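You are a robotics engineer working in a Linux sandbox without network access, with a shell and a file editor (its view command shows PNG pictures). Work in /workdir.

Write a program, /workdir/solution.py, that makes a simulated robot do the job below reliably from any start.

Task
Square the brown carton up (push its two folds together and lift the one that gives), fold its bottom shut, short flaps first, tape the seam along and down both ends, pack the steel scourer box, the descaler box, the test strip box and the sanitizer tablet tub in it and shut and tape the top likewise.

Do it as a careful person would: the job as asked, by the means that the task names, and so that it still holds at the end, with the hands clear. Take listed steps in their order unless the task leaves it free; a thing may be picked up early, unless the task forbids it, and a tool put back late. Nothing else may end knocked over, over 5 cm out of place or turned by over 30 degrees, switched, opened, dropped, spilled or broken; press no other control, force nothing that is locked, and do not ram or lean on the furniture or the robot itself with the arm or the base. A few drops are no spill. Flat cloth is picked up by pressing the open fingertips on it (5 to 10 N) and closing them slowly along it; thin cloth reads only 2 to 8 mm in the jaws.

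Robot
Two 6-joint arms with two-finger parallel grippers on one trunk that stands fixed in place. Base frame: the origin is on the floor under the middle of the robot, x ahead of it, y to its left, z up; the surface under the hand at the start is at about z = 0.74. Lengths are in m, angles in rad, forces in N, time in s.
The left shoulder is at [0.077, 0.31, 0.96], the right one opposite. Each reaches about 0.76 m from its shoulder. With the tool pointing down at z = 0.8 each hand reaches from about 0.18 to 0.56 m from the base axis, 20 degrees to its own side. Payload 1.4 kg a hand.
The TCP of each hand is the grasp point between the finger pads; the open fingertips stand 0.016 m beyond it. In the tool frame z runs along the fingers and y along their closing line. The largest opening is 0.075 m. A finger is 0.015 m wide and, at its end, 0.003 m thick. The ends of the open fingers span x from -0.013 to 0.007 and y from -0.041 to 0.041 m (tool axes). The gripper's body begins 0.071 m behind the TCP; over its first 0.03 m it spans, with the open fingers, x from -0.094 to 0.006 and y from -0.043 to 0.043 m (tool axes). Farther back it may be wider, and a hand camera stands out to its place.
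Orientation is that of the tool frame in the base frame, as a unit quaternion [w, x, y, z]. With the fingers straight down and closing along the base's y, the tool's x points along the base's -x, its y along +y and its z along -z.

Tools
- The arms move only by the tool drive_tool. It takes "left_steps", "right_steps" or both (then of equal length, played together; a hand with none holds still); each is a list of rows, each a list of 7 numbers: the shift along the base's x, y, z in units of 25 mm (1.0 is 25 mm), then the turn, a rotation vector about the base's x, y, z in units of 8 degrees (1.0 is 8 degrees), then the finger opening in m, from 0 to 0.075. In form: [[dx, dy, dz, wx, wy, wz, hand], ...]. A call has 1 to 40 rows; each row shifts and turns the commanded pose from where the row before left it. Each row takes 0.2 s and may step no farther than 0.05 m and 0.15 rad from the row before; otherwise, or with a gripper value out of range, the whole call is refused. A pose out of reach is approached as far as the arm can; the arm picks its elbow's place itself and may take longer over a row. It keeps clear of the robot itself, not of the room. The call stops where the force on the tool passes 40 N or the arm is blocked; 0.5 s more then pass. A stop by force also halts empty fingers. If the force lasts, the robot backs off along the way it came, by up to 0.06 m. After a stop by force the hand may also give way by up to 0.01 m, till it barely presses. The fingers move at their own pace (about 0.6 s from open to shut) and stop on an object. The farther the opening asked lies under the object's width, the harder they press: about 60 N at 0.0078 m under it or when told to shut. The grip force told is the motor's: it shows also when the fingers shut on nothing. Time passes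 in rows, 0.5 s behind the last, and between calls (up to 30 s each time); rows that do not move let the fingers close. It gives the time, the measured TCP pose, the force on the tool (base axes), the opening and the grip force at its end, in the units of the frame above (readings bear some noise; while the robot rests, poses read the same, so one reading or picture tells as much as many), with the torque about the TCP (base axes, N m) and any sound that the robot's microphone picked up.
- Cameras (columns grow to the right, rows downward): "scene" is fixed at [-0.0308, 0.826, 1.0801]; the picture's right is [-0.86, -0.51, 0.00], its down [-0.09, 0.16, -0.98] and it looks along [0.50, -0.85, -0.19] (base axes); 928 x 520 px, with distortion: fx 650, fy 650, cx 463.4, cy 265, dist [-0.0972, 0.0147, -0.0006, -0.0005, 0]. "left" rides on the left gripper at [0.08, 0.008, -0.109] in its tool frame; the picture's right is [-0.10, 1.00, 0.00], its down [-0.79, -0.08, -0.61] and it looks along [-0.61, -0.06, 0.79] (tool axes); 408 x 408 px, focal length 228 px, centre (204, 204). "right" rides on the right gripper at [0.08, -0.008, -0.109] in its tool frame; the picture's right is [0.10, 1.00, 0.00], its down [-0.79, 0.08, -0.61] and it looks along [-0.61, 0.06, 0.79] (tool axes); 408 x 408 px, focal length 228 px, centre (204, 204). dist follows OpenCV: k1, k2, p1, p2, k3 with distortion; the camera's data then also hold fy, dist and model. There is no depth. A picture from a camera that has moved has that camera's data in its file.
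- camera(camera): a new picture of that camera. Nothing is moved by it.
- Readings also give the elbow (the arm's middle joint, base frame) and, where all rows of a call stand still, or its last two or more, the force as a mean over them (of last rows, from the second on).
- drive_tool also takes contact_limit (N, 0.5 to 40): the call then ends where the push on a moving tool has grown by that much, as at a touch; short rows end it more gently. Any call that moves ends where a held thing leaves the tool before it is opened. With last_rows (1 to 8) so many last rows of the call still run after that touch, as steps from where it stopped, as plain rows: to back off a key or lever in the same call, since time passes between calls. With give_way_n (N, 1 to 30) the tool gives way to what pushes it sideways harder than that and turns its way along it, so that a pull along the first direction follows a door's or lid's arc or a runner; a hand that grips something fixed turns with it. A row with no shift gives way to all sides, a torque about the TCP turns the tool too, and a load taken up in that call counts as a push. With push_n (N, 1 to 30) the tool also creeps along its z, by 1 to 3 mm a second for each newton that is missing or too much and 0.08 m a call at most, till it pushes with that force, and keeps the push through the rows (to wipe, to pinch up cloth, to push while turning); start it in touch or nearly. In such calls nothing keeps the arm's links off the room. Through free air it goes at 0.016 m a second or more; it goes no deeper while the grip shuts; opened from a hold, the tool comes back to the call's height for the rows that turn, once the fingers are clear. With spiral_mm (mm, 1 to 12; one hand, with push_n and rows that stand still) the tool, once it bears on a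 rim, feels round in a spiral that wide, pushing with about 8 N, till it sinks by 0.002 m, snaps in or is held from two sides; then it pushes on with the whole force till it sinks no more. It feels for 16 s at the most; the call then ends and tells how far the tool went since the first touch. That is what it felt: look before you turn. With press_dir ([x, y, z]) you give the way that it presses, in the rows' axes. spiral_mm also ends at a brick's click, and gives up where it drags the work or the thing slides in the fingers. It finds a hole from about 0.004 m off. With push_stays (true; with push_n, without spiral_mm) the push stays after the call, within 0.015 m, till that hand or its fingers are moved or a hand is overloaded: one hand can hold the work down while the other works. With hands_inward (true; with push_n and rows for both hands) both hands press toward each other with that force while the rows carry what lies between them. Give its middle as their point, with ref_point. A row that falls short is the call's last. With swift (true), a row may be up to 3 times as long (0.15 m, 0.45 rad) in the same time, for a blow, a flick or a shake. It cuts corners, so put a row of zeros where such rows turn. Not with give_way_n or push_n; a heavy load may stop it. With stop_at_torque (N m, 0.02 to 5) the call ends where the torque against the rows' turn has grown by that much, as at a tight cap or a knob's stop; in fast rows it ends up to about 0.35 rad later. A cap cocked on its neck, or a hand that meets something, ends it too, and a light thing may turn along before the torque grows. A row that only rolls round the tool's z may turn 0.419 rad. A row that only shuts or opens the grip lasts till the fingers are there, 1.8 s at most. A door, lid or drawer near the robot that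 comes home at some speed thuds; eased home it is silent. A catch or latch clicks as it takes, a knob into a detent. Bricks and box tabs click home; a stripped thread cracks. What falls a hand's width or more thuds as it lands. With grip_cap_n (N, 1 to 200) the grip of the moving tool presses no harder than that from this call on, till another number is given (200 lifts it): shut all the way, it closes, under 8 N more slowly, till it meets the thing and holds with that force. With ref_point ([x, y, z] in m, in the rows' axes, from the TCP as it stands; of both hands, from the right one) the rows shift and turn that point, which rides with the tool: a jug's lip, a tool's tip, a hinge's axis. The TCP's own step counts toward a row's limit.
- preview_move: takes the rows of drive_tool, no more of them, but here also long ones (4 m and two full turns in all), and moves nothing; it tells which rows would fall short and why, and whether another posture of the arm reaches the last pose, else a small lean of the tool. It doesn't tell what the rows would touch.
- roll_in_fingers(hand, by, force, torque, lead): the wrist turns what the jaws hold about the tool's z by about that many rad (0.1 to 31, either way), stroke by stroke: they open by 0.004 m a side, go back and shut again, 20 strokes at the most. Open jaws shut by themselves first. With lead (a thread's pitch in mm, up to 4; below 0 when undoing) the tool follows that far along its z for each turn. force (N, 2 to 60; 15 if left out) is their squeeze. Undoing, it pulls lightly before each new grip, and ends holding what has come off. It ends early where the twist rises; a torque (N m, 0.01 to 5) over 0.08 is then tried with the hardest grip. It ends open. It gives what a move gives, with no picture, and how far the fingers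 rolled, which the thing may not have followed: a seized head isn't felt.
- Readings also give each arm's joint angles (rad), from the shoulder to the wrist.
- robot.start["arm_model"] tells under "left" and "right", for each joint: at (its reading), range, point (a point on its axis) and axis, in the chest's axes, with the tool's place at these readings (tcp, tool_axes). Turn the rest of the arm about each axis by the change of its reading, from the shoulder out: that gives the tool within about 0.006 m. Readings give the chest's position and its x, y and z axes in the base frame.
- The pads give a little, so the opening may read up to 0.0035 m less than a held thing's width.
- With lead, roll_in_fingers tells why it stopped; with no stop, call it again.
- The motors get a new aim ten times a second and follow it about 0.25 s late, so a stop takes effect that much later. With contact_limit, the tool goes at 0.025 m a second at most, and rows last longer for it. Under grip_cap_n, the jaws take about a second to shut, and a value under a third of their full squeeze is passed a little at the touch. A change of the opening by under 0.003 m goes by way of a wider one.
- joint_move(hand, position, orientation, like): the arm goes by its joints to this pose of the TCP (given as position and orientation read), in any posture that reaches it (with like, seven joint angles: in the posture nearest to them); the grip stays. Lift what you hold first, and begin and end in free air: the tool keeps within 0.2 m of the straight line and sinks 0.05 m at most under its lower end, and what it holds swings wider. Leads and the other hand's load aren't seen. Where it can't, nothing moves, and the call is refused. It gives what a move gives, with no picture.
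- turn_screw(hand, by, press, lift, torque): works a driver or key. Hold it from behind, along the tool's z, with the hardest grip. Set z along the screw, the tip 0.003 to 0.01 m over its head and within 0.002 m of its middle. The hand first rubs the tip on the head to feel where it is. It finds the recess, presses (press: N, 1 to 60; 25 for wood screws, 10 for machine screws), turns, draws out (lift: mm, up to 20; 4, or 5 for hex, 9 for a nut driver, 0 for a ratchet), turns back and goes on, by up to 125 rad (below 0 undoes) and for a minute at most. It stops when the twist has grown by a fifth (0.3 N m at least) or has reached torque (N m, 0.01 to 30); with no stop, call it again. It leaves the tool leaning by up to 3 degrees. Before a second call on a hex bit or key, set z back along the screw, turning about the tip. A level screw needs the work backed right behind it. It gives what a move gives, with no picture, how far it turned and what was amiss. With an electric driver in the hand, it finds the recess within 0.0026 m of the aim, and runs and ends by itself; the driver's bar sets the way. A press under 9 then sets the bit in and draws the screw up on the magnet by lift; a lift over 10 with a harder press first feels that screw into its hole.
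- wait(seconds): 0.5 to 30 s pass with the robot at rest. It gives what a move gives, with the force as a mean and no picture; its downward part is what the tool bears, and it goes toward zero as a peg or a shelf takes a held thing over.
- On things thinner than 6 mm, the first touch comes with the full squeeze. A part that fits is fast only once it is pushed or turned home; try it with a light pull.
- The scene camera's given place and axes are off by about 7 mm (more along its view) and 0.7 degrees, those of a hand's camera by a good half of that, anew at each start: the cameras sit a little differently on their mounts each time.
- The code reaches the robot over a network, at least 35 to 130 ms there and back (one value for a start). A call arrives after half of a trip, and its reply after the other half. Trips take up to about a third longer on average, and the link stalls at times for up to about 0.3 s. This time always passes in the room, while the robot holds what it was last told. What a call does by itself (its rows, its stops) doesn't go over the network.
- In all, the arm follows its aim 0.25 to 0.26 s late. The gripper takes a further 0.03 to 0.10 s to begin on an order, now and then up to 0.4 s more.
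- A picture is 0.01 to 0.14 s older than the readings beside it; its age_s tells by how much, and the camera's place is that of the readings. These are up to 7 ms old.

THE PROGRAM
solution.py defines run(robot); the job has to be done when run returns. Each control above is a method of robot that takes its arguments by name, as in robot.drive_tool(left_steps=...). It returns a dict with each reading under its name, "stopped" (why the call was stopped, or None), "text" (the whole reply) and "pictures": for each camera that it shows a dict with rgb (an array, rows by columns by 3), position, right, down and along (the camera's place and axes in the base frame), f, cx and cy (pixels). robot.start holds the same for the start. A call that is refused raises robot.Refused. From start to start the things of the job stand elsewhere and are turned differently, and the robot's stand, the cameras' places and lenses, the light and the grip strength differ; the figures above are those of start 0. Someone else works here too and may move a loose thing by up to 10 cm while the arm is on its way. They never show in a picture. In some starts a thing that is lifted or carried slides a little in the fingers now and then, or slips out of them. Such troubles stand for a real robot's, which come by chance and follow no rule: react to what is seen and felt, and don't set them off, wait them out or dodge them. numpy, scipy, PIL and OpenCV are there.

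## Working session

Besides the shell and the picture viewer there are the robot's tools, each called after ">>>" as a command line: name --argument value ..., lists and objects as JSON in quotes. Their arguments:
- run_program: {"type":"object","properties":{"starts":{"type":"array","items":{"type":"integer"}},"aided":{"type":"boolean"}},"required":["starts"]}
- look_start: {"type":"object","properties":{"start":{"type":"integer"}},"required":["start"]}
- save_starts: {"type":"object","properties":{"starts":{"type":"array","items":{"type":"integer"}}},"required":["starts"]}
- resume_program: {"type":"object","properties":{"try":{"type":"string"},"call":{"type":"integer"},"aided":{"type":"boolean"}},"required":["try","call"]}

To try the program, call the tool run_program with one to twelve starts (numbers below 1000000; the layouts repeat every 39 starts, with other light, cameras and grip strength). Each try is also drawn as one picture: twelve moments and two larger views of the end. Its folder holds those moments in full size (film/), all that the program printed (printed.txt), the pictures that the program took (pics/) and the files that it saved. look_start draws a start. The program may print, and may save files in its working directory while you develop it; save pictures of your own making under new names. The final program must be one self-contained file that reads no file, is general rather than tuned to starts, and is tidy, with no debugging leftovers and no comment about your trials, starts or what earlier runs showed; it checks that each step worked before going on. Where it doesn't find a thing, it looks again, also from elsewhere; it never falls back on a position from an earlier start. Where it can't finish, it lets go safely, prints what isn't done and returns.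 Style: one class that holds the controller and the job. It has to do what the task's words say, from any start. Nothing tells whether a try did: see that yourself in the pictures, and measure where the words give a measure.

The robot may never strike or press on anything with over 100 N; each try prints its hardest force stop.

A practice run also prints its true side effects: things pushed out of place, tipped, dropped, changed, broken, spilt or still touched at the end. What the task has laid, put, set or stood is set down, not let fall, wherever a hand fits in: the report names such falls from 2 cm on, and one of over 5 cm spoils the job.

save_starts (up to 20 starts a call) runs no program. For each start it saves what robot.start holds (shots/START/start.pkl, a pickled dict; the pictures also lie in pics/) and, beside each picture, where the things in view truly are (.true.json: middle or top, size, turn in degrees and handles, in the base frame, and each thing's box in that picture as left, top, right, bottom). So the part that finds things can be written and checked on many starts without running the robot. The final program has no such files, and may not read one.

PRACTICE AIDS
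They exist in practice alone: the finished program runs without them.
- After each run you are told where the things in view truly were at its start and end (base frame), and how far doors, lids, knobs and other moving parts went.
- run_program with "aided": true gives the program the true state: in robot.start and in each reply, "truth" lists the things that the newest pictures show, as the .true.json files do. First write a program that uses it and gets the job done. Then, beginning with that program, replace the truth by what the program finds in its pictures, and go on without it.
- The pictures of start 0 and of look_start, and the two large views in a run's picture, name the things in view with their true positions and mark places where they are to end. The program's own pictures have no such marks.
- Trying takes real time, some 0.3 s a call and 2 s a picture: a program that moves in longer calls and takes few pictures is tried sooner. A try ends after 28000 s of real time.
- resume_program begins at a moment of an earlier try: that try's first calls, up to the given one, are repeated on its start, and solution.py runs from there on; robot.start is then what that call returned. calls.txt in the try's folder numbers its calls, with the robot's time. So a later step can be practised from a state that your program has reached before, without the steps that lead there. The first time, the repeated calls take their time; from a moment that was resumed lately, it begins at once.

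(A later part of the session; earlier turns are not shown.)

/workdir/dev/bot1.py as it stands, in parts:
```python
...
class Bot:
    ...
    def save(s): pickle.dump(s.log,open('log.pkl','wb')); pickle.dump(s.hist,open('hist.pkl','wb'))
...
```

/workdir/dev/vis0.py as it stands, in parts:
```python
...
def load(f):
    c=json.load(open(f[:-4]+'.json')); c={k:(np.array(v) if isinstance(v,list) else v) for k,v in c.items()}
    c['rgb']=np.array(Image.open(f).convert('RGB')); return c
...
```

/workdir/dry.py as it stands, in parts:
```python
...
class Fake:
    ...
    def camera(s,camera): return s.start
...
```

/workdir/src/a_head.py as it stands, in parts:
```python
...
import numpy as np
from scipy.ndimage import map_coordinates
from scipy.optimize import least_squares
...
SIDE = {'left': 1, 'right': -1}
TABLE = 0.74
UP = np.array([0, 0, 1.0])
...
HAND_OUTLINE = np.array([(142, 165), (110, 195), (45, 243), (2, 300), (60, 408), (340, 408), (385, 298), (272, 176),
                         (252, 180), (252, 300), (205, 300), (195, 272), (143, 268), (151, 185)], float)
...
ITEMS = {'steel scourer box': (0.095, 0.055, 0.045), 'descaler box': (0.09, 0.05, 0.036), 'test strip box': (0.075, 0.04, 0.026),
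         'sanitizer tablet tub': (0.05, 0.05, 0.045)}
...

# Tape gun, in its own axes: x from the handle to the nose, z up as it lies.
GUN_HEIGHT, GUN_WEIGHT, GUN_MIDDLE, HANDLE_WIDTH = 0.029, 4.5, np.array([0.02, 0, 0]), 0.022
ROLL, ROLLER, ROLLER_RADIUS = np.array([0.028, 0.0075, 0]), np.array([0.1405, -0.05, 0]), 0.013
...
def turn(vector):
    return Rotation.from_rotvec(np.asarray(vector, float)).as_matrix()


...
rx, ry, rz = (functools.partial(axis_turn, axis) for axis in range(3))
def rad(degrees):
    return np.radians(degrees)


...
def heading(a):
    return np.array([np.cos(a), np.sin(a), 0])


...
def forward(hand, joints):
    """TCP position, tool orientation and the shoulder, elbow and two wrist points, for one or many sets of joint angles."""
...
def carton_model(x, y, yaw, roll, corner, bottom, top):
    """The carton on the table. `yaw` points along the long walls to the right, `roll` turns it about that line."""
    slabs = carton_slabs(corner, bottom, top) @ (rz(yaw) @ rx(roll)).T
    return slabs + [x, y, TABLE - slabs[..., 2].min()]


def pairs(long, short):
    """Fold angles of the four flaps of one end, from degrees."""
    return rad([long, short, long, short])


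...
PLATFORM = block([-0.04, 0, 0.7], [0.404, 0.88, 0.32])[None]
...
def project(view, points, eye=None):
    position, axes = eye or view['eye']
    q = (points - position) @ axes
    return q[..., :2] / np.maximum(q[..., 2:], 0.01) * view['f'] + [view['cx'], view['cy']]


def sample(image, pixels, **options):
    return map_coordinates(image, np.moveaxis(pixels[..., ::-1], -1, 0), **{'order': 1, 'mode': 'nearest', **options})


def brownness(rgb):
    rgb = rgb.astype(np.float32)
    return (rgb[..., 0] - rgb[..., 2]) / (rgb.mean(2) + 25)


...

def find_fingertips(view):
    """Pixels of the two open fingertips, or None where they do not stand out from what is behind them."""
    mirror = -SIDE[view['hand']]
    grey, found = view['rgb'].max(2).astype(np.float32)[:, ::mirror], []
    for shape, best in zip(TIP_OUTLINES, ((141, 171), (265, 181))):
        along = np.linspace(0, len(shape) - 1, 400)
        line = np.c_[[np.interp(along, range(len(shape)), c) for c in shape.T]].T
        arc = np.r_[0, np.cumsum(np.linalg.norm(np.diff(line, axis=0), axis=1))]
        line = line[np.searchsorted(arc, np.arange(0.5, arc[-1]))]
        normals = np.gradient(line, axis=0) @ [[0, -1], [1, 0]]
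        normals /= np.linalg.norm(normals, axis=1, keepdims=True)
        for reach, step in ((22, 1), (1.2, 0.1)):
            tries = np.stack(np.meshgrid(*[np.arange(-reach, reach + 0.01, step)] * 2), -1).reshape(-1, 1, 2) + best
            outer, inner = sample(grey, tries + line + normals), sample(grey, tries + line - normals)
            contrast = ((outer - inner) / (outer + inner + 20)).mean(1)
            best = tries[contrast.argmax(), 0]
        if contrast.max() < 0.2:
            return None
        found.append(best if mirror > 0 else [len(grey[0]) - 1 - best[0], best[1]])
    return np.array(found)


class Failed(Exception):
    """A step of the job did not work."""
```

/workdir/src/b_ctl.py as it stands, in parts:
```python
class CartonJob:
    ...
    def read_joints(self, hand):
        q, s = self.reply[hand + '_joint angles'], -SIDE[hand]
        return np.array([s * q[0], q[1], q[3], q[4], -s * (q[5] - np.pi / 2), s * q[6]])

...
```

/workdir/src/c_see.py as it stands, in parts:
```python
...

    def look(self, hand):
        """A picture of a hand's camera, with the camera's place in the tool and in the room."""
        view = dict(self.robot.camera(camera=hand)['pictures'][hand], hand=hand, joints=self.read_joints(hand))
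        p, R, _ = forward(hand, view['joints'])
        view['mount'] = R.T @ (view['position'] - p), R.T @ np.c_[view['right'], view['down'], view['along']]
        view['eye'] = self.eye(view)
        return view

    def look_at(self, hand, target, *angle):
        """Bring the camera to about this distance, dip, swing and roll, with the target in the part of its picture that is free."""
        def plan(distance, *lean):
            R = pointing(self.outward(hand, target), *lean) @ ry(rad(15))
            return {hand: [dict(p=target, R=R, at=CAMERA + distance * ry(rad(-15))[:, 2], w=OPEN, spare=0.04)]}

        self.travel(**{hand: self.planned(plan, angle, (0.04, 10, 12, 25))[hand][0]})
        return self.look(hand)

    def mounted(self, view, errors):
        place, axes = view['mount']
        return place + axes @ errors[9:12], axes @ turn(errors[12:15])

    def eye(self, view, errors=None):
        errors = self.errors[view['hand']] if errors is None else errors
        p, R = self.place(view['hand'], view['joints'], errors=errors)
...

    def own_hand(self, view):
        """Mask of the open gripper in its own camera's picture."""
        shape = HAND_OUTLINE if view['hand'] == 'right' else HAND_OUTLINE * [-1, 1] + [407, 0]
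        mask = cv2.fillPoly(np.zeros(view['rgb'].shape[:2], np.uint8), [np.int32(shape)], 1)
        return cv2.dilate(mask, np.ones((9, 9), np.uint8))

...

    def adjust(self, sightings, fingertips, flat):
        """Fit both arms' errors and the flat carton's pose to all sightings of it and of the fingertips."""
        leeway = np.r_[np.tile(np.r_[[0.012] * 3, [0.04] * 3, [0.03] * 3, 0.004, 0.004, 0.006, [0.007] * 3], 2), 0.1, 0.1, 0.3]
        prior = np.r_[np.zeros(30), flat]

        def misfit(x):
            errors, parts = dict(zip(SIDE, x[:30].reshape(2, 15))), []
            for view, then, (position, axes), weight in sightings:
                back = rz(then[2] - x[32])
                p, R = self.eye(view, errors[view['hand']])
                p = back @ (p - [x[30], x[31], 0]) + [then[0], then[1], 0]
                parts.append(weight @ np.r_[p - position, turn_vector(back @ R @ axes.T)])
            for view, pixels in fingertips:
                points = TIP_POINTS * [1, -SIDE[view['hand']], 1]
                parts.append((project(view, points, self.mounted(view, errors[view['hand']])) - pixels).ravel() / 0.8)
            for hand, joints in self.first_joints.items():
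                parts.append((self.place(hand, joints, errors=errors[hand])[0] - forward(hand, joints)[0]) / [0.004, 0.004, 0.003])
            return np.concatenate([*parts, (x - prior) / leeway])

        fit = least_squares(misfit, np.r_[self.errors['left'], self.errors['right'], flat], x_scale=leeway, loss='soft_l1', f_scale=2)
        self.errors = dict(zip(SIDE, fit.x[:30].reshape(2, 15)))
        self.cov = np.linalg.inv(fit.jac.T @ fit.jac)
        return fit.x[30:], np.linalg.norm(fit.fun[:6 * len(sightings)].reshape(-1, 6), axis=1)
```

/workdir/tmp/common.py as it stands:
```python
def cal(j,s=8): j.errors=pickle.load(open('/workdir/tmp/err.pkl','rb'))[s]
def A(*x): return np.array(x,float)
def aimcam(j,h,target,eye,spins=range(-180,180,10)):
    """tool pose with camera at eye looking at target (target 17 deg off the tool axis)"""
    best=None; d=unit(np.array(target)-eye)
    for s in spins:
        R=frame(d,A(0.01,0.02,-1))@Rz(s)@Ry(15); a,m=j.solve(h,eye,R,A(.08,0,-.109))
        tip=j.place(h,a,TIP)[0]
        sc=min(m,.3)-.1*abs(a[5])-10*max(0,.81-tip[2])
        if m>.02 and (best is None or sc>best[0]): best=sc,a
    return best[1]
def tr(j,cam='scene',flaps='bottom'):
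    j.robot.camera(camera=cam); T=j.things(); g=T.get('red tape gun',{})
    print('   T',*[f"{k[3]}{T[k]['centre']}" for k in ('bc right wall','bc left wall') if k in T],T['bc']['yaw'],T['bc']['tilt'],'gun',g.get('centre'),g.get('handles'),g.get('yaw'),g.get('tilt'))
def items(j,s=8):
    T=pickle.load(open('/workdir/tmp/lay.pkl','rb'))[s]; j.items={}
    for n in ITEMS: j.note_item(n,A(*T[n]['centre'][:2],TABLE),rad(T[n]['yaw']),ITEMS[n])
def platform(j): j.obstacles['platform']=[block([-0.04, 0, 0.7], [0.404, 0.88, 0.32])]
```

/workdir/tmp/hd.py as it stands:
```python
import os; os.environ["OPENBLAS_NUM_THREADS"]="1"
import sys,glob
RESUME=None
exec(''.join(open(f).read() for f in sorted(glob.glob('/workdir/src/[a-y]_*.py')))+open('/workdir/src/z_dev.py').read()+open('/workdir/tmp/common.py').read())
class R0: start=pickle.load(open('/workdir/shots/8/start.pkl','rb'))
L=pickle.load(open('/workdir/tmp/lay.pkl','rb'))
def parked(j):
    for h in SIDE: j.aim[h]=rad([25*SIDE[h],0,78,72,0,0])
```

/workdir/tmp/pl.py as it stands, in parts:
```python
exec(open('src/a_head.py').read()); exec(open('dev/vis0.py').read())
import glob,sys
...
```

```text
truly, at the end (base frame, m): steel scourer box middle [0.348, 0.096, 0.762], turned 107.0 degrees; brown carton inside top [0.505, -0.121, 0.828], turned -124.0 degrees; descaler box middle [0.575, 0.098, 0.758], turned -128.0 degrees; test strip box middle [0.471, 0.094, 0.753], turned -123.0 degrees; sanitizer tablet tub middle [0.709, 0.046, 0.762], turned -125.0 degrees; brown carton left bottom flap middle [0.487, -0.067, 0.749], turned to 0.0 degrees (shut 90.0, open 0.0); brown carton back wall middle [0.452, -0.29, 0.752], turned to 178.0 degrees (shut 90.0, open 0.0); brown carton front bottom flap middle [0.464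, -0.094, 0.742], turned to 0.0 degrees (shut 90.0, open 0.0); brown carton back bottom flap middle [0.37, -0.235, 0.752], turned to 0.0 degrees (shut 90.0, open 0.0); brown carton left wall middle [0.566, -0.12, 0.749], turned to 2.0 degrees (shut 90.0, open 0.0); brown carton back top flap middle [0.534, -0.345, 0.752], turned to 0.0 degrees (shut 90.0, open 0.0); red tape gun middle [0.553, -0.482, 0.769], turned 4.0 degrees; brown carton left top flap middle [0.645, -0.172, 0.749], turned to 0.0 degrees (shut 90.0, open 0.0); brown carton front top flap middle [0.629, -0.204, 0.742], turned to 0.0 degrees (shut 90.0, open 0.0)
truly, parts that move: brown carton back bottom flap turns from 90 (shut) to 0 (open) degrees: 0 at the start, 0 to 0 on the way, 0 at the end; brown carton right bottom flap turns from 90 (shut) to 0 (open) degrees: -0 at the start, -0 to -0 on the way, -0 at the end; brown carton back wall turns from 90 (shut) to 0 (open) degrees: 178 at the start, 178 to 178 on the way, 178 at the end; brown carton front bottom flap turns from 90 (shut) to 0 (open) degrees: 0 at the start, 0 to 0 on the way, 0 at the end; brown carton left bottom flap turns from 90 (shut) to 0 (open) degrees: 0 at the start, 0 to 0 on the way, 0 at the end; brown carton left wall turns from 90 (shut) to 0 (open) degrees: 2 at the start, 2 to 2 on the way, 2 at the end; brown carton back top flap turns from 90 (shut) to 0 (open) degrees: 0 at the start, 0 to 0 on the way, 0 at the end; brown carton front top flap turns from 90 (shut) to 0 (open) degrees: 0 at the start, 0 to 0 on the way, 0 at the end
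  plan look_at 0.44 55 -40 40 | 0.00 0.0s 
  plan look_at 0.339 39.9 -48.9 -59.1 | 0.00 0.0s 
  plan look_at 0.34 70 -10 50 | 0.00 0.0s 
  plan look_at 0.38 45 30 80 | 0.00 0.0s 
  plan look_at 0.42 40 45 10 | 0.00 0.0s 
  plan look_at 0.3 70 0 0 | 0.00 0.0s 
  plan look_at 0.44 45 -20 -80 | 0.00 0.0s 
  plan look_at 0.42 40 25 -70 | 0.00 0.0s 
  plan look_at 0.277 39.7 14.2 35.8 | 0.07 0.1s 
  plan look_at 0.42 40 -40 30 | 0.00 0.0s 
  plan look_at 0.438 52.3 -52.7 48.8 | 0.00 0.1s 
  plan look_at 0.442 60.8 -16.7 -63.8 | 0.02 0.1s 
  plan look_at 0.45 39.5 -29.6 0.79 | 0.00 0.1s 
  plan look_at 0.443 39.2 42.8 -4.52 | 0.01 0.0s

start 32: the program ran to its end; ended at 75 s after 31 calls; force stops 0; side effects: none; picture: runs/056_start32/film.png
truly, at the start (base frame, m): steel scourer box middle [0.241, 0.044, 0.762], turned -86.0 degrees; brown carton inside top [0.281, -0.178, 0.828], turned -65.0 degrees; descaler box middle [0.481, 0.042, 0.758], turned -20.0 degrees; test strip box middle [0.357, 0.085, 0.753], turned 67.0 degrees; sanitizer tablet tub middle [0.632, 0.037, 0.762], turned -92.0 degrees; blue tea towel middle [0.382, 0.302, 0.764], its own corners [[0.32, 0.398, 0.742], [0.337, 0.267, 0.741], [0.362, 0.201, 0.742], [0.518, 0.382, 0.742]], 27% lying open; brown carton left wall middle [0.311, -0.125, 0.749], turned to 2.0 degrees (shut 90.0, open 0.0); brown carton left bottom flap middle [0.226, -0.165, 0.749], turned to 0.0 degrees (shut 90.0, open 0.0); brown carton front bottom flap middle [0.237, -0.199, 0.742], turned to 0.0 degrees (shut 90.0, open 0.0); brown carton left top flap middle [0.397, -0.085, 0.749], turned to 0.0 degrees (shut 90.0, open 0.0); brown carton front top flap middle [0.416, -0.115, 0.742],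 turned to 0.0 degrees (shut 90.0, open 0.0); brown carton back wall middle [0.398, -0.31, 0.752], turned to 178.0 degrees (shut 90.0, open 0.0); brown carton back bottom flap middle [0.309, -0.352, 0.752], turned to 0.0 degrees (shut 90.0, open 0.0); brown carton right wall middle [0.413, -0.342, 0.745], turned to 2.0 degrees (shut 90.0, open 0.0); brown carton right bottom flap middle [0.327, -0.383, 0.745], turned to -0.0 degrees (shut 90.0, open 0.0); brown carton back top flap middle [0.488, -0.269, 0.752], turned to 0.0 degrees (shut 90.0, open 0.0)
truly, at the end (base frame, m): steel scourer box middle [0.241, 0.044, 0.762], turned -86.0 degrees; brown carton inside top [0.281, -0.178, 0.828], turned -65.0 degrees; descaler box middle [0.481, 0.042, 0.758], turned -20.0 degrees; test strip box middle [0.357, 0.085, 0.753], turned 67.0 degrees; sanitizer tablet tub middle [0.632, 0.037, 0.762], turned -92.0 degrees; brown carton back bottom flap middle [0.309, -0.352, 0.752], turned to 0.0 degrees (shut 90.0, open 0.0); brown carton right bottom flap middle [0.327, -0.383, 0.745], turned to -0.0 degrees (shut 90.0, open 0.0); brown carton left top flap middle [0.397, -0.085, 0.749], turned to 0.0 degrees (shut 90.0, open 0.0); brown carton back wall middle [0.398, -0.31, 0.752], turned to 178.0 degrees (shut 90.0, open 0.0); brown carton left wall middle [0.311, -0.125, 0.749], turned to 2.0 degrees (shut 90.0, open 0.0); brown carton front top flap middle [0.416, -0.115, 0.742], turned to 0.0 degrees (shut 90.0, open 0.0); brown carton front bottom flap middle [0.237, -0.199, 0.742], turned to 0.0 degrees (shut 90.0, open 0.0); brown carton right wall middle [0.413, -0.342, 0.745], turned to 2.0 degrees (shut 90.0, open 0.0); brown carton left bottom flap middle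 [0.226, -0.165, 0.749], turned to 0.0 degrees (shut 90.0, open 0.0); red tape gun middle [0.416, -0.516, 0.769], turned 0.0 degrees; brown carton back top flap middle [0.488, -0.269, 0.752], turned to 0.0 degrees (shut 90.0, open 0.0)
truly, parts that move: brown carton left wall turns from 90 (shut) to 0 (open) degrees: 2 at the start, 2 to 2 on the way, 2 at the end; brown carton left bottom flap turns from 90 (shut) to 0 (open) degrees: 0 at the start, 0 to 0 on the way, 0 at the end; brown carton front bottom flap turns from 90 (shut) to 0 (open) degrees: 0 at the start, 0 to 0 on the way, 0 at the end; brown carton left top flap turns from 90 (shut) to 0 (open) degrees: 0 at the start, 0 to 0 on the way, 0 at the end; brown carton front top flap turns from 90 (shut) to 0 (open) degrees: 0 at the start, 0 to 0 on the way, 0 at the end; brown carton back wall turns from 90 (shut) to 0 (open) degrees: 178 at the start, 178 to 178 on the way, 178 at the end; brown carton back bottom flap turns from 90 (shut) to 0 (open) degrees: 0 at the start, 0 to 0 on the way, 0 at the end; brown carton right wall turns from 90 (shut) to 0 (open) degrees: 2 at the start, 2 to 2 on the way, 2 at the end
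  plan look_at 0.44 55 -40 40 | 0.00 0.0s 
  plan look_at 0.34 40 -50 -60 | 0.00 0.0s 
  plan look_at 0.34 70 -10 50 | 0.00 0.0s 
  plan look_at 0.38 45 30 80 | 0.00 0.0s 
  plan look_at 0.417 40.1 44.6 9.29 | 0.01 0.0s 
  plan look_at 0.3 70 0 0 | 0.00 0.0s 
  plan look_at 0.44 45 -20 -80 | 0.00 0.0s 
  plan look_at 0.42 40 25 -70 | 0.00 0.0s 
  plan look_at 0.264 43.9 19.2 28.8 | 0.01 0.1s 
  plan look_at 0.42 40 -40 30 | 0.00 0.0s 
  plan look_at 0.439 54.5 -54.6 41.8 | 0.00 0.0s 
  plan look_at 0.442 60.4 -16.5 -64.4 | 0.02 0.1s 
  plan look_at 0.45 40 -30 0 | 0.00 0.0s 
  plan look_at 0.394 42.9 38.1 -11.5 | 0.10 0.1s

start 37: the program ran to its end; ended at 74 s after 31 calls; force stops 0; side effects: none; picture: runs/056_start37/film.png
truly, at the start (base frame, m): brown carton middle [0.407, -0.02, 0.742], turned -66.0 degrees; steel scourer box middle [0.335, 0.198, 0.762], turned 70.0 degrees; brown carton inside top [0.362, -0.04, 0.828], turned -66.0 degrees; descaler box middle [0.487, 0.2, 0.758], turned -79.0 degrees; test strip box middle [0.415, 0.21, 0.753], turned -94.0 degrees; sanitizer tablet tub middle [0.576, 0.108, 0.762], turned 119.0 degrees; brown carton front bottom flap middle [0.317, -0.06, 0.742], turned to 0.0 degrees (shut 90.0, open 0.0); brown carton left bottom flap middle [0.306, -0.026, 0.749], turned to 0.0 degrees (shut 90.0, open 0.0); brown carton back bottom flap middle [0.385, -0.215, 0.752], turned to 0.0 degrees (shut 90.0, open 0.0); brown carton left wall middle [0.393, 0.012, 0.749], turned to 2.0 degrees (shut 90.0, open 0.0); brown carton right bottom flap middle [0.403, -0.246, 0.745], turned to -0.0 degrees (shut 90.0, open 0.0); brown carton back wall middle [0.476, -0.175, 0.752], turned to 178.0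 degrees (shut 90.0, open 0.0); brown carton right wall middle [0.49, -0.208, 0.745], turned to 2.0 degrees (shut 90.0, open 0.0); brown carton left top flap middle [0.48, 0.05, 0.749], turned to 0.0 degrees (shut 90.0, open 0.0); brown carton front top flap middle [0.498, 0.02, 0.742], turned to 0.0 degrees (shut 90.0, open 0.0); brown carton back top flap middle [0.566, -0.136, 0.752], turned to 0.0 degrees (shut 90.0, open 0.0)
truly, at the end (base frame, m): steel scourer box middle [0.335, 0.198, 0.762], turned 70.0 degrees; brown carton inside top [0.362, -0.04, 0.828], turned -66.0 degrees; descaler box middle [0.487, 0.2, 0.758], turned -79.0 degrees; test strip box middle [0.415, 0.21, 0.753], turned -94.0 degrees; sanitizer tablet tub middle [0.576, 0.108, 0.762], turned 119.0 degrees; red tape gun middle [0.438, -0.385, 0.769], turned 1.0 degrees; brown carton back bottom flap middle [0.385, -0.215, 0.752], turned to 0.0 degrees (shut 90.0, open 0.0); brown carton right bottom flap middle [0.403, -0.246, 0.745], turned to -0.0 degrees (shut 90.0, open 0.0); brown carton left wall middle [0.393, 0.012, 0.749], turned to 2.0 degrees (shut 90.0, open 0.0); brown carton left top flap middle [0.48, 0.05, 0.749], turned to 0.0 degrees (shut 90.0, open 0.0); brown carton back wall middle [0.476, -0.175, 0.752], turned to 178.0 degrees (shut 90.0, open 0.0); brown carton right wall middle [0.49, -0.208, 0.745], turned to 2.0 degrees (shut 90.0, open 0.0); brown carton front top flap middle [0.498, 0.02, 0.742], turned to 0.0 degrees (shut 90.0, open 0.0); brown carton left bottom flap middle [0.306, -0.026, 0.749], turned to 0.0 degrees (shut 90.0, open 0.0); brown carton front bottom flap middle [0.317, -0.06, 0.742], turned to 0.0 degrees (shut 90.0, open 0.0); brown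 carton right top flap middle [0.577, -0.169, 0.745], turned to -0.0 degrees (shut 90.0, open 0.0)
truly, parts that move: brown carton front bottom flap turns from 90 (shut) to 0 (open) degrees: 0 at the start, 0 to 0 on the way, 0 at the end; brown carton left bottom flap turns from 90 (shut) to 0 (open) degrees: 0 at the start, 0 to 0 on the way, 0 at the end; brown carton back bottom flap turns from 90 (shut) to 0 (open) degrees: 0 at the start, 0 to 0 on the way, 0 at the end; brown carton left wall turns from 90 (shut) to 0 (open) degrees: 2 at the start, 2 to 2 on the way, 2 at the end; brown carton right bottom flap turns from 90 (shut) to 0 (open) degrees: -0 at the start, -0 to -0 on the way, -0 at the end; brown carton back wall turns from 90 (shut) to 0 (open) degrees: 178 at the start, 178 to 178 on the way, 178 at the end; brown carton right wall turns from 90 (shut) to 0 (open) degrees: 2 at the start, 2 to 2 on the way, 2 at the end; brown carton left top flap turns from 90 (shut) to 0 (open) degrees: 0 at the start, 0 to 0 on the way, 0 at the end
  plan look_at 0.44 55 -40 40 | 0.00 0.0s 
  plan look_at 0.339 40 -49.5 -59.6 | 0.00 0.0s 
  plan look_at 0.34 70 -10 50 | 0.00 0.0s 
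  plan look_at 0.38 45 30 80 | 0.00 0.0s 
  plan look_at 0.42 40 45 10 | 0.00 0.0s 
  plan look_at 0.298 65.9 -1.17e-06 3.2e-06 | 0.01 0.0s 
  plan look_at 0.44 45 -20 -80 | 0.00 0.0s 
  plan look_at 0.42 40 25 -70 | 0.00 0.0s 
  plan look_at 0.262 45.2 20 29.3 | 0.01 0.0s 
  plan look_at 0.42 40 -40 30 | 0.00 0.0s 
  plan look_at 0.44 55 -55 40 | 0.00 0.0s 
  plan look_at 0.441 61.5 -17.2 -62.8 | 0.02 0.0s 
  plan look_at 0.45 40 -30 0 | 0.00 0.0s 
  plan look_at 0.442 39.2 42.4 -5.2 | 0.02 0.0s
```

```bash
cd /workdir
cat > tmp/vm.py <<'E'
import pickle,sys,glob,numpy as np,cv2
from PIL import Image
# vm.py out scale cols files...
def sheet(ims,out,cols,sc=1):
    ims=[cv2.resize(i,None,fx=sc,fy=sc,interpolation=cv2.INTER_AREA if sc<1 else cv2.INTER_CUBIC) for i in ims]; ims+=[ims[0]*0]*(-len(ims)%cols)
    Image.fromarray(np.vstack([np.hstack(ims[k:k+cols]) for k in range(0,len(ims),cols)])).save(out)
if __name__=='__main__': sheet([np.ascontiguousarray(pickle.load(open(f,'rb'))['rgb'][::-1,::-1]) for f in sys.argv[4:]],sys.argv[1],int(sys.argv[3]),float(sys.argv[2]))
E
python3 tmp/vm.py tmp/m.png 0.55 7 runs/056_start22/view*.pkl runs/056_start29/view*.pkl
```

```text
(no output)
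```

View /workdir/tmp/m.png

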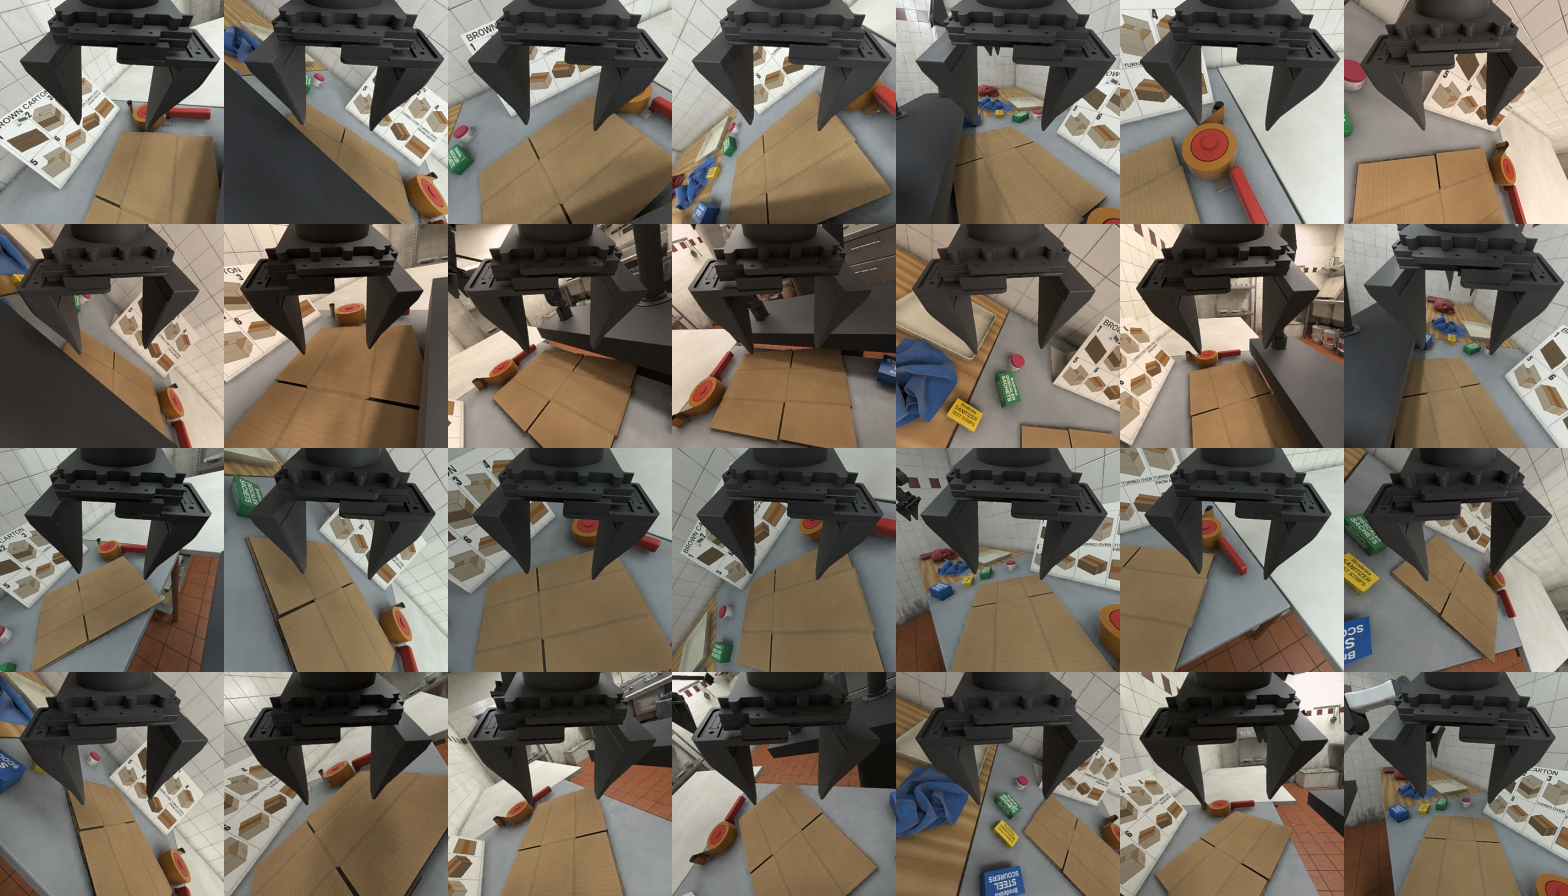

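```bash
cd /workdir && cat > tmp/ds.py <<'E'
exec(open('/workdir/tmp/hd.py').read())
sys.path.insert(0,'/workdir/tmp'); from vm import sheet
def views(run): return [pickle.load(open(f,'rb')) for f in sorted(glob.glob(f'/workdir/runs/{run}/view_*.pkl'))]
def job(s,cls=CartonJob):
    class R: start=pickle.load(open(f'/workdir/shots/{s}/start.pkl','rb'))
    return cls(R)
S56=[0,5,10,13,14,22,25,29,32,37]
def truth(V):
    T={}
    for v in V: T.update(v['truth'])
    return T
E
cat > tmp/col.py <<'E'
exec(open('/workdir/tmp/ds.py').read())
np.set_printoptions(precision=2)
for s in S56:
    V=views(f'056_start{s}'); j=job(s); c=A(*L[s]['m'][:2],.752); u=heading(rad(L[s]['yaw'])); w=heading(rad(L[s]['yaw']+90))
    for h in SIDE:
        H=[];C=[];Tb=[];G=[]
        for v in V:
            if v['hand']!=h: continue
            m=j.own_hand(v); inner=cv2.erode(m,np.ones((25,25)))>0; rgb=v['rgb'].astype(float); H.append(np.median(rgb[inner],0))
            G.append(np.median((rgb+3)[m==0]/(rgb[m==0][:,1:2]+3),0))
            for P,out in ((c+.03*w,C),(c+.2*w-.012*UP,Tb)):
                x,y=project(v,P).astype(int)
                if 0<=x<408 and 0<=y<408 and not m[y,x]: out.append(rgb[y,x])
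        f=lambda X:(np.median(np.array(X)/np.array(X)[:,1:2],0)[::2],int(np.median(np.array(X)[:,1]))) if X else None
        print(s,h[0],'hand',*f(H),np.std(np.array(H)/np.array(H)[:,1:2],0)[::2],'carton',*f(C),'table',f(Tb))
E
python3 tmp/col.py
```

```text
0 l hand [0.97 0.97] 32 [0.03 0.03] carton [1.18 0.74] 108 table (array([0.92, 1.03]), 123)
0 r hand [1.02 0.97] 40 [0.01 0.02] carton [1.23 0.72] 115 table (array([0.97, 1.01]), 131)
5 l hand [1.   0.93] 43 [0.03 0.03] carton [1.19 0.7 ] 135 table (array([0.96, 0.99]), 156)
5 r hand [1.02 0.97] 49 [0.01 0.02] carton [1.2  0.72] 127 table (array([0.97, 1.01]), 146)
10 l hand [1.06 0.91] 34 [0.02 0.03] carton [1.27 0.69] 103 table (array([1.  , 0.97]), 132)
10 r hand [1.02 0.95] 50 [0.01 0.01] carton [1.23 0.71] 118 table (array([0.99, 0.98]), 145)
13 l hand [1.02 0.93] 42 [0.02 0.03] carton [1.24 0.69] 107 table (array([0.97, 0.99]), 140)
13 r hand [1.06 0.94] 48 [0.01 0.01] carton [1.26 0.69] 119 table (array([1.01, 0.97]), 151)
14 l hand [1.06 0.91] 35 [0.03 0.04] carton [1.22 0.69] 108 table (array([0.99, 0.97]), 137)
14 r hand [1.06 0.93] 44 [0.01 0.02] carton [1.25 0.69] 118 table (array([1.  , 0.97]), 148)
22 l hand [1.14 0.89] 37 [0.03 0.03] carton [1.3  0.66] 126 table (array([1.05, 0.94]), 146)
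22 r hand [1.   0.98] 51 [0.01 0.02] carton [1.19 0.72] 128 table (array([0.96, 1.01]), 156)
25 l hand [1.05 0.92] 41 [0.04 0.03] carton [1.23 0.68] 119 table (array([1.  , 0.97]), 144)
25 r hand [1.05 0.92] 45 [0.01 0.01] carton [1.26 0.68] 118 table (array([1.01, 0.97]), 147)
29 l hand [1.06 0.94] 36 [0.02 0.03] carton [1.23 0.7 ] 116 table (array([0.98, 0.99]), 135)
29 r hand [0.98 0.98] 43 [0.01 0.02] carton [1.18 0.72] 110 table (array([0.94, 1.01]), 131)
32 l hand [1.03 0.9 ] 31 [0.05 0.04] carton [1.24 0.7 ] 94 table (array([0.98, 0.99]), 121)
32 r hand [1.02 0.94] 43 [0.01 0.01] carton [1.24 0.7 ] 111 table (array([1.12, 0.83]), 134)
37 l hand [0.94 1.06] 36 [0.02 0.02] carton [1.15 0.78] 114 table (array([0.91, 1.08]), 139)
37 r hand [1.02 0.94] 41 [0.01 0.02] carton [1.23 0.71] 118 table (array([0.98, 0.98]), 138)
```

```bash
cd /workdir && python3 - <<'E'
s=open('src/a_head.py').read()
a=s.index("def brownness("); b=s.index("def find_fingertips(")
s=s[:a]+'''def tint(view, colour):
    """How much each pixel has of one of the COLOURS: 0 for grey and other hues, 1 for the full colour."""
    if colour not in view:
        hue, saturation, strictness = COLOURS[colour]
        chroma = view['chroma'] * np.exp(-1j * rad(hue)) / saturation
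        share = np.clip(chroma.real - strictness * np.abs(chroma.imag), 0, 1.2)
        view[colour] = np.maximum(share, 0.8 * binary_fill_holes(share > 0.5) * (colour in ITEMS))
    return view[colour]


def outline(view, pieces, eye=None, step=5):
    """Points on the silhouette of these convex pieces, as (corner, corner, fraction), with their normals and pixels."""
    height, width = view['rgb'].shape[:2]
    covered = np.zeros((2 * height, 2 * width), np.uint8)
    points = np.concatenate(pieces)
    corners, first, places = np.clip(project(view, points, eye), -3000, 3000), 0, []
    for piece in pieces:
        hull = first + cv2.convexHull(corners[first:first + len(piece)].astype(np.float32), returnPoints=False)[:, 0]
        cv2.fillConvexPoly(covered, np.int32(np.round(corners[hull] * 32)), 1, 8, 4)
        ring = np.r_[hull, hull[0]]
        arc = np.r_[0, np.cumsum(np.linalg.norm(np.diff(corners[ring], axis=0), axis=1))]
        at = np.interp(np.arange(step / 2, arc[-1], step), arc, np.arange(len(ring)))
        places.append(np.c_[ring[at.astype(int)], ring[at.astype(int) + 1], at % 1])
        first += len(piece)
    places = np.concatenate(places)
    edges = corners[places[:, 1].astype(int)] - corners[places[:, 0].astype(int)]
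    normals = edges[:, ::-1] * [1, -1] / np.linalg.norm(edges, axis=1, keepdims=True)
    pixels = project(view, on_edges(pieces, places), eye)
    keep = ((pixels > 3) & (pixels < [width - 4, height - 4])).all(1)
    for off in (0.8, 2.5):
        keep &= sample(covered, 2 * (pixels + off * normals), order=0) == 0
    return places[keep], normals[keep], pixels[keep]


def on_edges(pieces, places):
    a, b = np.concatenate(pieces)[places[:, :2].astype(int).T]
    return a + places[:, 2:] * (b - a)


def find_edges(view, colour, pixels, normals, reach):
    """How far along each normal the colour ends, and whether it does."""
    steps = np.arange(-reach - 2, reach + 2.1, 0.5)
    line = pixels[:, None] + normals[:, None] * steps[:, None]
    value, blind = sample(tint(view, colour), line), sample(view['hidden'], line, order=0, mode='constant', cval=1)
    drop, steps = value[:, :-6] - value[:, 6:], steps[3:-3]
    drop[(blind[:, :-6] | blind[:, 6:] > 0) | (value[:, 6:] > 0.45)] = 0
    best = np.argmax(drop * np.exp(-0.5 * (steps / reach / 1.5) ** 2), 1)
    strength = drop[np.arange(len(best)), best]
    weight = np.clip(drop - strength[:, None] / 2, 0, None) * (np.abs(steps - steps[best][:, None]) <= 2.5)
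    return (weight * steps).sum(1) / (weight.sum(1) + 1e-9), (strength > 0.4) & (np.abs(steps[best]) < reach)


def search(views, colour, shape, middle, extent, grid, yaws):
    """The x, y and yaw on a grid round `middle` at which the shape's silhouette best parts this colour from others."""
    shifts = np.array([(x, y, 0) for x in np.arange(-extent, extent + 1e-6, grid) for y in np.arange(-extent, extent + 1e-6, grid)])
    scores = np.zeros((len(yaws), len(shifts)))
    for view in views:
        band = max(1.5, 0.6 * grid * view['f'] / np.linalg.norm(view['eye'][0] - [*middle[:2], TABLE]))
        image = np.pad((np.minimum(cv2.GaussianBlur(tint(view, colour), (0, 0), band / 2), 0.8) - 0.4) * (1 - view['hidden']), 1)
        for score, yaw in zip(scores, yaws):
            pieces = shape(*middle[:2], yaw)
            places, normals, _ = outline(view, pieces, step=2 * band)
            pixels = project(view, on_edges(pieces, places) + shifts[:, None]) + 1.5
            for off, weight in ((-2.5, 0.5), (-1, 1), (1, -1)):
                x, y = np.clip(pixels + off * band * normals, 0, len(image) - 1).astype(int).T
                score += weight * band * image[y, x].sum(0)
    k, i = np.unravel_index(scores.argmax(), scores.shape)
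    return np.r_[middle[:2] + shifts[i, :2], yaws[k]]


def fit_outline(views, colour, scene, guess, leeway, reaches):
    """Fit the parameters from which `scene` makes pieces and camera poses, so that the silhouettes lie on the colour's edges.

    Gives the parameters, their covariance, and how many of the silhouettes' points are in view and how many of them on an edge.
    """
    x, spread = np.asarray(guess, float), np.diag(np.square(leeway))
    for reach in reaches:
        pieces, eyes = scene(x)
        marks, in_view = [], 0
        for view, eye in zip(views, eyes):
            places, normals, pixels = outline(view, pieces, eye, 4)
            offsets, found = find_edges(view, colour, pixels, normals, reach)
            marks.append((places[found], normals[found], (pixels + normals * offsets[:, None])[found]))
            in_view += np.sum(sample(view['hidden'], pixels, order=0) == 0)

        def misfit(x):
            pieces, eyes = scene(x)
            return np.concatenate([((project(view, on_edges(pieces, places), eye) - seen) * normals).sum(1)
                                   for view, eye, (places, normals, seen) in zip(views, eyes, marks)] + [(x - guess) / leeway])

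        def loss(squares):
            scale = np.r_[np.full(len(squares) - len(x), max(0.7, reach / 4) ** 2), np.full(len(x), 1e6)]
            return np.array([scale * np.log1p(squares / scale), 1 / (1 + squares / scale), 0 * squares])

        fit = least_squares(misfit, x, x_scale=leeway, loss=loss, max_nfev=6)
        x, spread = fit.x, np.linalg.inv(fit.jac.T @ fit.jac)
    return x, spread, in_view, np.sum(np.abs(fit.fun[:-len(x)]) < 1.5)


'''+s[b:]
s=s.replace("import map_coordinates","import binary_fill_holes, map_coordinates")
s=s.replace('''
# Tape gun, in its own axes''','''
# Hue (degrees), saturation, and how strictly other hues are left out.
COLOURS = {'card': (37, 0.36, 0.8)}

# Tape gun, in its own axes''')
open('src/a_head.py','w').write(s)
s=open('src/c_see.py').read()
a=s.index("    def look(self"); b=s.index("    def look_at(")
s=s[:a]+'''    def look(self, hand):
        """A picture of a hand's camera, with the camera's place, the colours (balanced on the grey gripper) and what the robot hides."""
        view = dict(self.robot.camera(camera=hand)['pictures'][hand], hand=hand, joints=self.read_joints(hand))
        p, R, _ = forward(hand, view['joints'])
        view['mount'] = R.T @ (view['position'] - p), R.T @ np.c_[view['right'], view['down'], view['along']]
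        return self.prepared(view)

    def prepared(self, view):
        view['eye'] = position, axes = self.eye(view)
        grey = np.median(view['rgb'][310:400, 120:290], (0, 1)) + 1
        rgb = view['rgb'] / (grey / grey[1]) ** 0.6
        view['chroma'] = rgb @ np.exp(2j * np.pi / 3 * np.arange(3)) / (rgb.mean(2) + 25)
        hand = HAND_OUTLINE if view['hand'] == 'right' else HAND_OUTLINE * [-1, 1] + [407, 0]
        hidden = cv2.fillPoly(np.zeros(rgb.shape[:2], np.uint8), [np.int32(hand)], 1)
        rows, columns = np.indices(hidden.shape)
        rays = np.dstack([(columns - view['cx']) / view['f'], (rows - view['cy']) / view['f'], np.ones(hidden.shape)]) @ axes.T
        (near, right, _), (far, left, top) = PLATFORM[0, [0, 7]]
        x, y, _ = np.moveaxis(position + rays * (top - position[2]) / np.minimum(rays[..., 2:], -1e-6), 2, 0)
        hidden[(x < far + 0.01) & (y > right) & (y < left)] = 1
        view['hidden'] = cv2.dilate(hidden, np.ones((9, 9), np.uint8))
        return view

'''+s[b:]
a=s.index("    def own_hand("); b=s.index("    def adjust(")
s=s[:a]+'''    def sight_flat(self, view, flat):
        """The camera's pose as the flat carton's outline gives it, if the carton lies at `flat`, with the weight of that."""
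        position, axes = view['eye']
        pieces = flat_carton(*flat)

        def scene(x):
            return pieces, [(position + x[:3], turn(x[3:]) @ axes)]

        x, spread, in_view, matched = fit_outline([view], 'card', scene, np.zeros(6), np.repeat([0.012, 0.05], 3), (14, 8, 4, 3))
        print('    flat', view['hand'], in_view, matched, end='')
        if matched < max(35, 0.6 * in_view):
            return None
        spread = spread / 2 + np.diag(np.repeat([0.0007, 0.002], 3) ** 2)
        return view, flat, scene(x)[1][0], np.linalg.cholesky(np.linalg.inv(spread)).T

'''+s[b:]
s=s.replace("        self.cov = np.linalg.inv(fit.jac.T @ fit.jac)\n","")
s+='''
    def calibrate(self, views, flat):
        """Find the arms' errors from these views of the flat carton, and tell where it lies."""
        fingertips = [(view, pixels) for view in views if (pixels := find_fingertips(view)) is not None]
        guesses = [search([view], 'card', flat_carton, flat, 0.06, 0.01, flat[2] + rad(np.arange(-12, 13, 4))) for view in views]
        for _ in range(2):
            sightings = [sighting for sighting in map(self.sight_flat, views, guesses) if sighting]
            while True:
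                if min(sum(view['hand'] == hand for view, *_ in sightings) for hand in SIDE) < 3:
                    raise Failed('the flat carton cannot be made out')
                flat, misfits = self.adjust(sightings, fingertips, flat)
                print('\\n   ', flat, misfits.round(1))
                if misfits.max() < 9:
                    break
                del sightings[misfits.argmax()]
            views, guesses = [self.prepared(view) for view in views], [flat] * len(views)
        return flat
'''
open('src/c_see.py','w').write(s)
s=open('src/a_head.py').read()
s=s.replace('''def pairs(long''','''def flat_carton(x, y, yaw):
    return carton_model(x, y, yaw, -np.pi / 2, rad(2), np.zeros(4), np.zeros(4))


def pairs(long''')
open('src/a_head.py','w').write(s)
E
cat > tmp/cal7.py <<'E'
exec(open('/workdir/tmp/ds.py').read())
np.set_printoptions(precision=3); ERR=pickle.load(open('tmp/err.pkl','rb'))
import io
for s in S56:
    V=views(f'056_start{s}'); j=job(s); t=time.time(); V=[j.prepared(v) for v in V]; true=A(*L[s]['m'][:2],rad(L[s]['yaw']))
    g=search(V[:1],'card',flat_carton,A(.41,-.15),.24,.02,rad(np.arange(-135,-35,6)))
    g2=search(V[6:7],'card',flat_carton,A(.41,-.15),.24,.02,rad(np.arange(-135,-35,6)))
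    o=io.StringIO()
    try:
        with contextlib.redirect_stdout(o): f=j.calibrate(V[:5]+V[6:11],g)
    except Failed as e: print(o.getvalue(),e); continue
    print(s,((g-true)*[1e3,1e3,57]).round(),((g2-true)*[1e3,1e3,57]).round(),'final',((f-true)*[1e3,1e3,57]).round(1),'%.1fs'%(time.time()-t),o.getvalue().split('\n')[-2].split(']')[1],' '.join(o.getvalue().split('\n')[-3].replace('flat','').replace('left','l').replace('right','r').split())); ERR[s]=j.errors
pickle.dump(ERR,open('tmp/err2.pkl','wb'))
E
python3 tmp/cal7.py
```

```text
0 [19.  9. -3.] [19.  9.  3.] final [ 1.1  4.2 -0.4] 2.5s  [4.3 6.3 2.4 4.7 2.6 4.1 3.9 5.6 2.8 3.1 r 150 145 r 138 126 r 168 167 r 173 173 r 154 141 l 131 126 l 155 146 l 232 221 l 177 169 l 184 174
5 [ 8. 17.  0.] [ -52. -203.    6.] final [-2.6 -4.2 -1. ] 2.6s  [2.8 3.5 4.2 2.7 2.8 3.1 3.6 2.6 3.7 6.1 r 153 125 r 140 139 r 151 150 r 139 135 r 142 124 l 151 125 l 126 124 l 129 124 l 128 124 l 161 145
10 [-6. 70. -4.] [ -6. -10.   2.] final [1.7 2.1 0.3] 2.6s  [4.6 4.5 1.7 3.6 5.5 4.5 7.9 4.1 3.6 2.6 r 159 153 r 127 112 r 157 154 r 160 158 r 186 157 l 126 115 l 161 149 l 182 169 l 164 154 l 216 195
13 [-6. 37. -1.] [14. -3. -1.] final [-0.  -0.8  0.5] 2.8s  [5.  5.5 2.6 2.4 2.3 5.1 1.2 3.8 2.9 
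14 [22. -8.  1.] [22. -8.  1.] final [ 0.7 -1.9  0.3] 2.3s  [6.6 4.5 1.6 5.8 4.9 5.7 8.  6.6 4.1 4.5 r 102 101 r 113 98 r 119 116 r 123 120 r 109 97 l 117 108 l 84 71 l 205 172 l 160 132 l 183 156
22 [-19. -14.   2.] [  41. -214.   -4.] final [ 2.6 -6.9  0.1] 2.8s  [2.3 2.3 1.4 4.2 2.  3.4 3.  2.7 1.8 4.9 r 109 108 r 76 67 r 150 149 r 167 166 r 148 126 l 130 119 l 62 53 l 111 102 l 169 117 l 207 162
25 [30. -3.  0.] [10. -3.  0.] final [-0.2  3.3 -0.3] 2.8s  [2.2 2.  2.4 2.5 1.  3.  1.4 7.8 
29 [31.  9.  1.] [ -9. -11.   1.] final [ 2.6  2.2 -0.2] 2.8s  [4.7 3.7 3.4 2.9 3.7 2.9 4.6 4.8 2.5 4.2 r 193 183 r 149 139 r 141 140 r 151 151 r 143 143 l 167 150 l 121 107 l 142 134 l 123 123 l 157 145
32 [-12.  44.   2.] [8. 4. 2.] final [-2.2  4.3 -0.4] 2.4s  [3.2 5.8 2.9 4.7 3.8 5.  6.6 4.8 3.2 3.4 r 127 122 r 102 97 r 123 123 r 146 146 r 209 200 l 129 126 l 113 109 l 203 197 l 196 169 l 185 175
37 [-32.   7.   3.] [   8. -193.  -33.] final [ 2.6 -3.9 -0.8] 2.7s  [4.7 6.9 3.3 2.6 3.4 3.3 5.8 4.3 3.6 2.9 r 128 124 r 142 142 r 172 172 r 160 158 r 153 148 l 116 108 l 179 168 l 191 188 l 153 134 l 212 191
```

```bash
cd /workdir && cat >> tmp/ds.py <<'E'
ERR=pickle.load(open('/workdir/tmp/err2.pkl','rb'))
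def calibrated(s,run='056',cls=CartonJob):
    j=job(s,cls); j.errors=ERR[s]; V=[j.prepared(v) for v in views(f'{run}_start{s}')]; return j,V,truth(V)
def ortho(v,z,x0,x1,y0,y1,res,im=None):
    X,Y=np.meshgrid(np.arange(x1,x0,-res),np.arange(y1,y0,-res),indexing='ij'); uv=project(v,np.dstack([X,Y,0*X+z])).astype(np.float32)
    return cv2.remap((v['rgb']*(1-v['hidden'][...,None]) if im is None else im),uv[...,0],uv[...,1],cv2.INTER_LINEAR)
E
cat > tmp/col2.py <<'E'
exec(open('/workdir/tmp/ds.py').read())
np.set_printoptions(precision=2); D={}; ims=[]
for s in S56:
    j,V,T=calibrated(s); g=T['red tape gun']; G=lambda p:A(*g['centre'])+rz(rad(g['yaw']))@A(*p); P={}
    rng=np.random.default_rng(0); r=rng.uniform(-1,1,(40,3))*[1,1,0]
    for n in ITEMS: P[n]=A(*T[n]['centre'])+UP*ITEMS[n][2]/2+(r*A(*ITEMS[n])*.3)@rz(rad(T[n]['yaw'])).T
    P['hub']=G(ROLL+.027*UP)+r*.015; P['ring']=G(ROLL+.026*UP)+.047*np.array([heading(a) for a in range(7)]); P['handle']=np.array([G((x,-.017,.005)) for x in (-.12,-.1,-.08)])
    P['towel']=A(*T['blue tea towel']['centre'])+r*.03; P['wood']=A(*T['blue tea towel']['centre'])+[.15,-.06,-.02]+r*.01; P['card']=A(*L[s]['m'][:2],.752)+r*.1; P['floor']=A(0,-.6,0)+r*.1
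    for v in V:
        for n,p in P.items():
            px=project(v,p); ok=(sample(v['hidden'],px,order=0,mode='constant',cval=1)==0)
            if ok.sum()>2: c=v['chroma'][tuple(px[ok].round().astype(int).T[::-1])]; c=c[np.abs(c)>=np.percentile(np.abs(c),50)]; D.setdefault(n,[]).append(np.median(c.real)+1j*np.median(c.imag))
    if s in (22,29,13):
        ims+=[ortho(V[k],TABLE,.1,.9,-.8,.4,.003) for k in (0,5,6,9)]
for n,c in D.items(): c=np.array(c); print(n,len(c),np.percentile((np.degrees(np.angle(c))+60)%360-60,[5,25,50,75,95]).round(),np.percentile(np.abs(c),[5,25,50,75,95]))
sheet(ims,'tmp/m.png',4)
E
python3 tmp/col2.py; python3 tmp/vm.py tmp/m2.png 1 4 runs/056_start{22,13}/view_013.pkl runs/056_start{14,5}/view_026.pkl
```

```text
hub 91 [1. 2. 3. 4. 5.] [0.68 0.75 0.82 0.87 0.94]
ring 90 [11. 20. 26. 30. 32.] [0.43 0.56 0.64 0.71 0.81]
card 134 [32. 34. 34. 35. 37.] [0.31 0.34 0.36 0.38 0.4 ]
test strip box 39 [47. 48. 49. 50. 50.] [0.56 0.71 0.78 0.86 0.99]
descaler box 46 [127. 131. 134. 138. 141.] [0.18 0.21 0.24 0.27 0.35]
sanitizer tablet tub 60 [-13. -11. -10.  -9.  -8.] [0.49 0.57 0.62 0.65 0.69]
wood 32 [30. 35. 36. 38. 44.] [0.17 0.25 0.28 0.31 0.35]
steel scourer box 34 [216. 217. 218. 220. 221.] [0.2  0.29 0.39 0.57 0.74]
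towel 32 [216. 217. 218. 218. 219.] [0.51 0.59 0.62 0.63 0.64]
handle 48 [2. 3. 3. 4. 6.] [0.72 0.79 0.84 0.88 0.94]
floor 38 [ 15.  33.  34.  36. 208.] [0.07 0.32 0.33 0.35 0.46]
```

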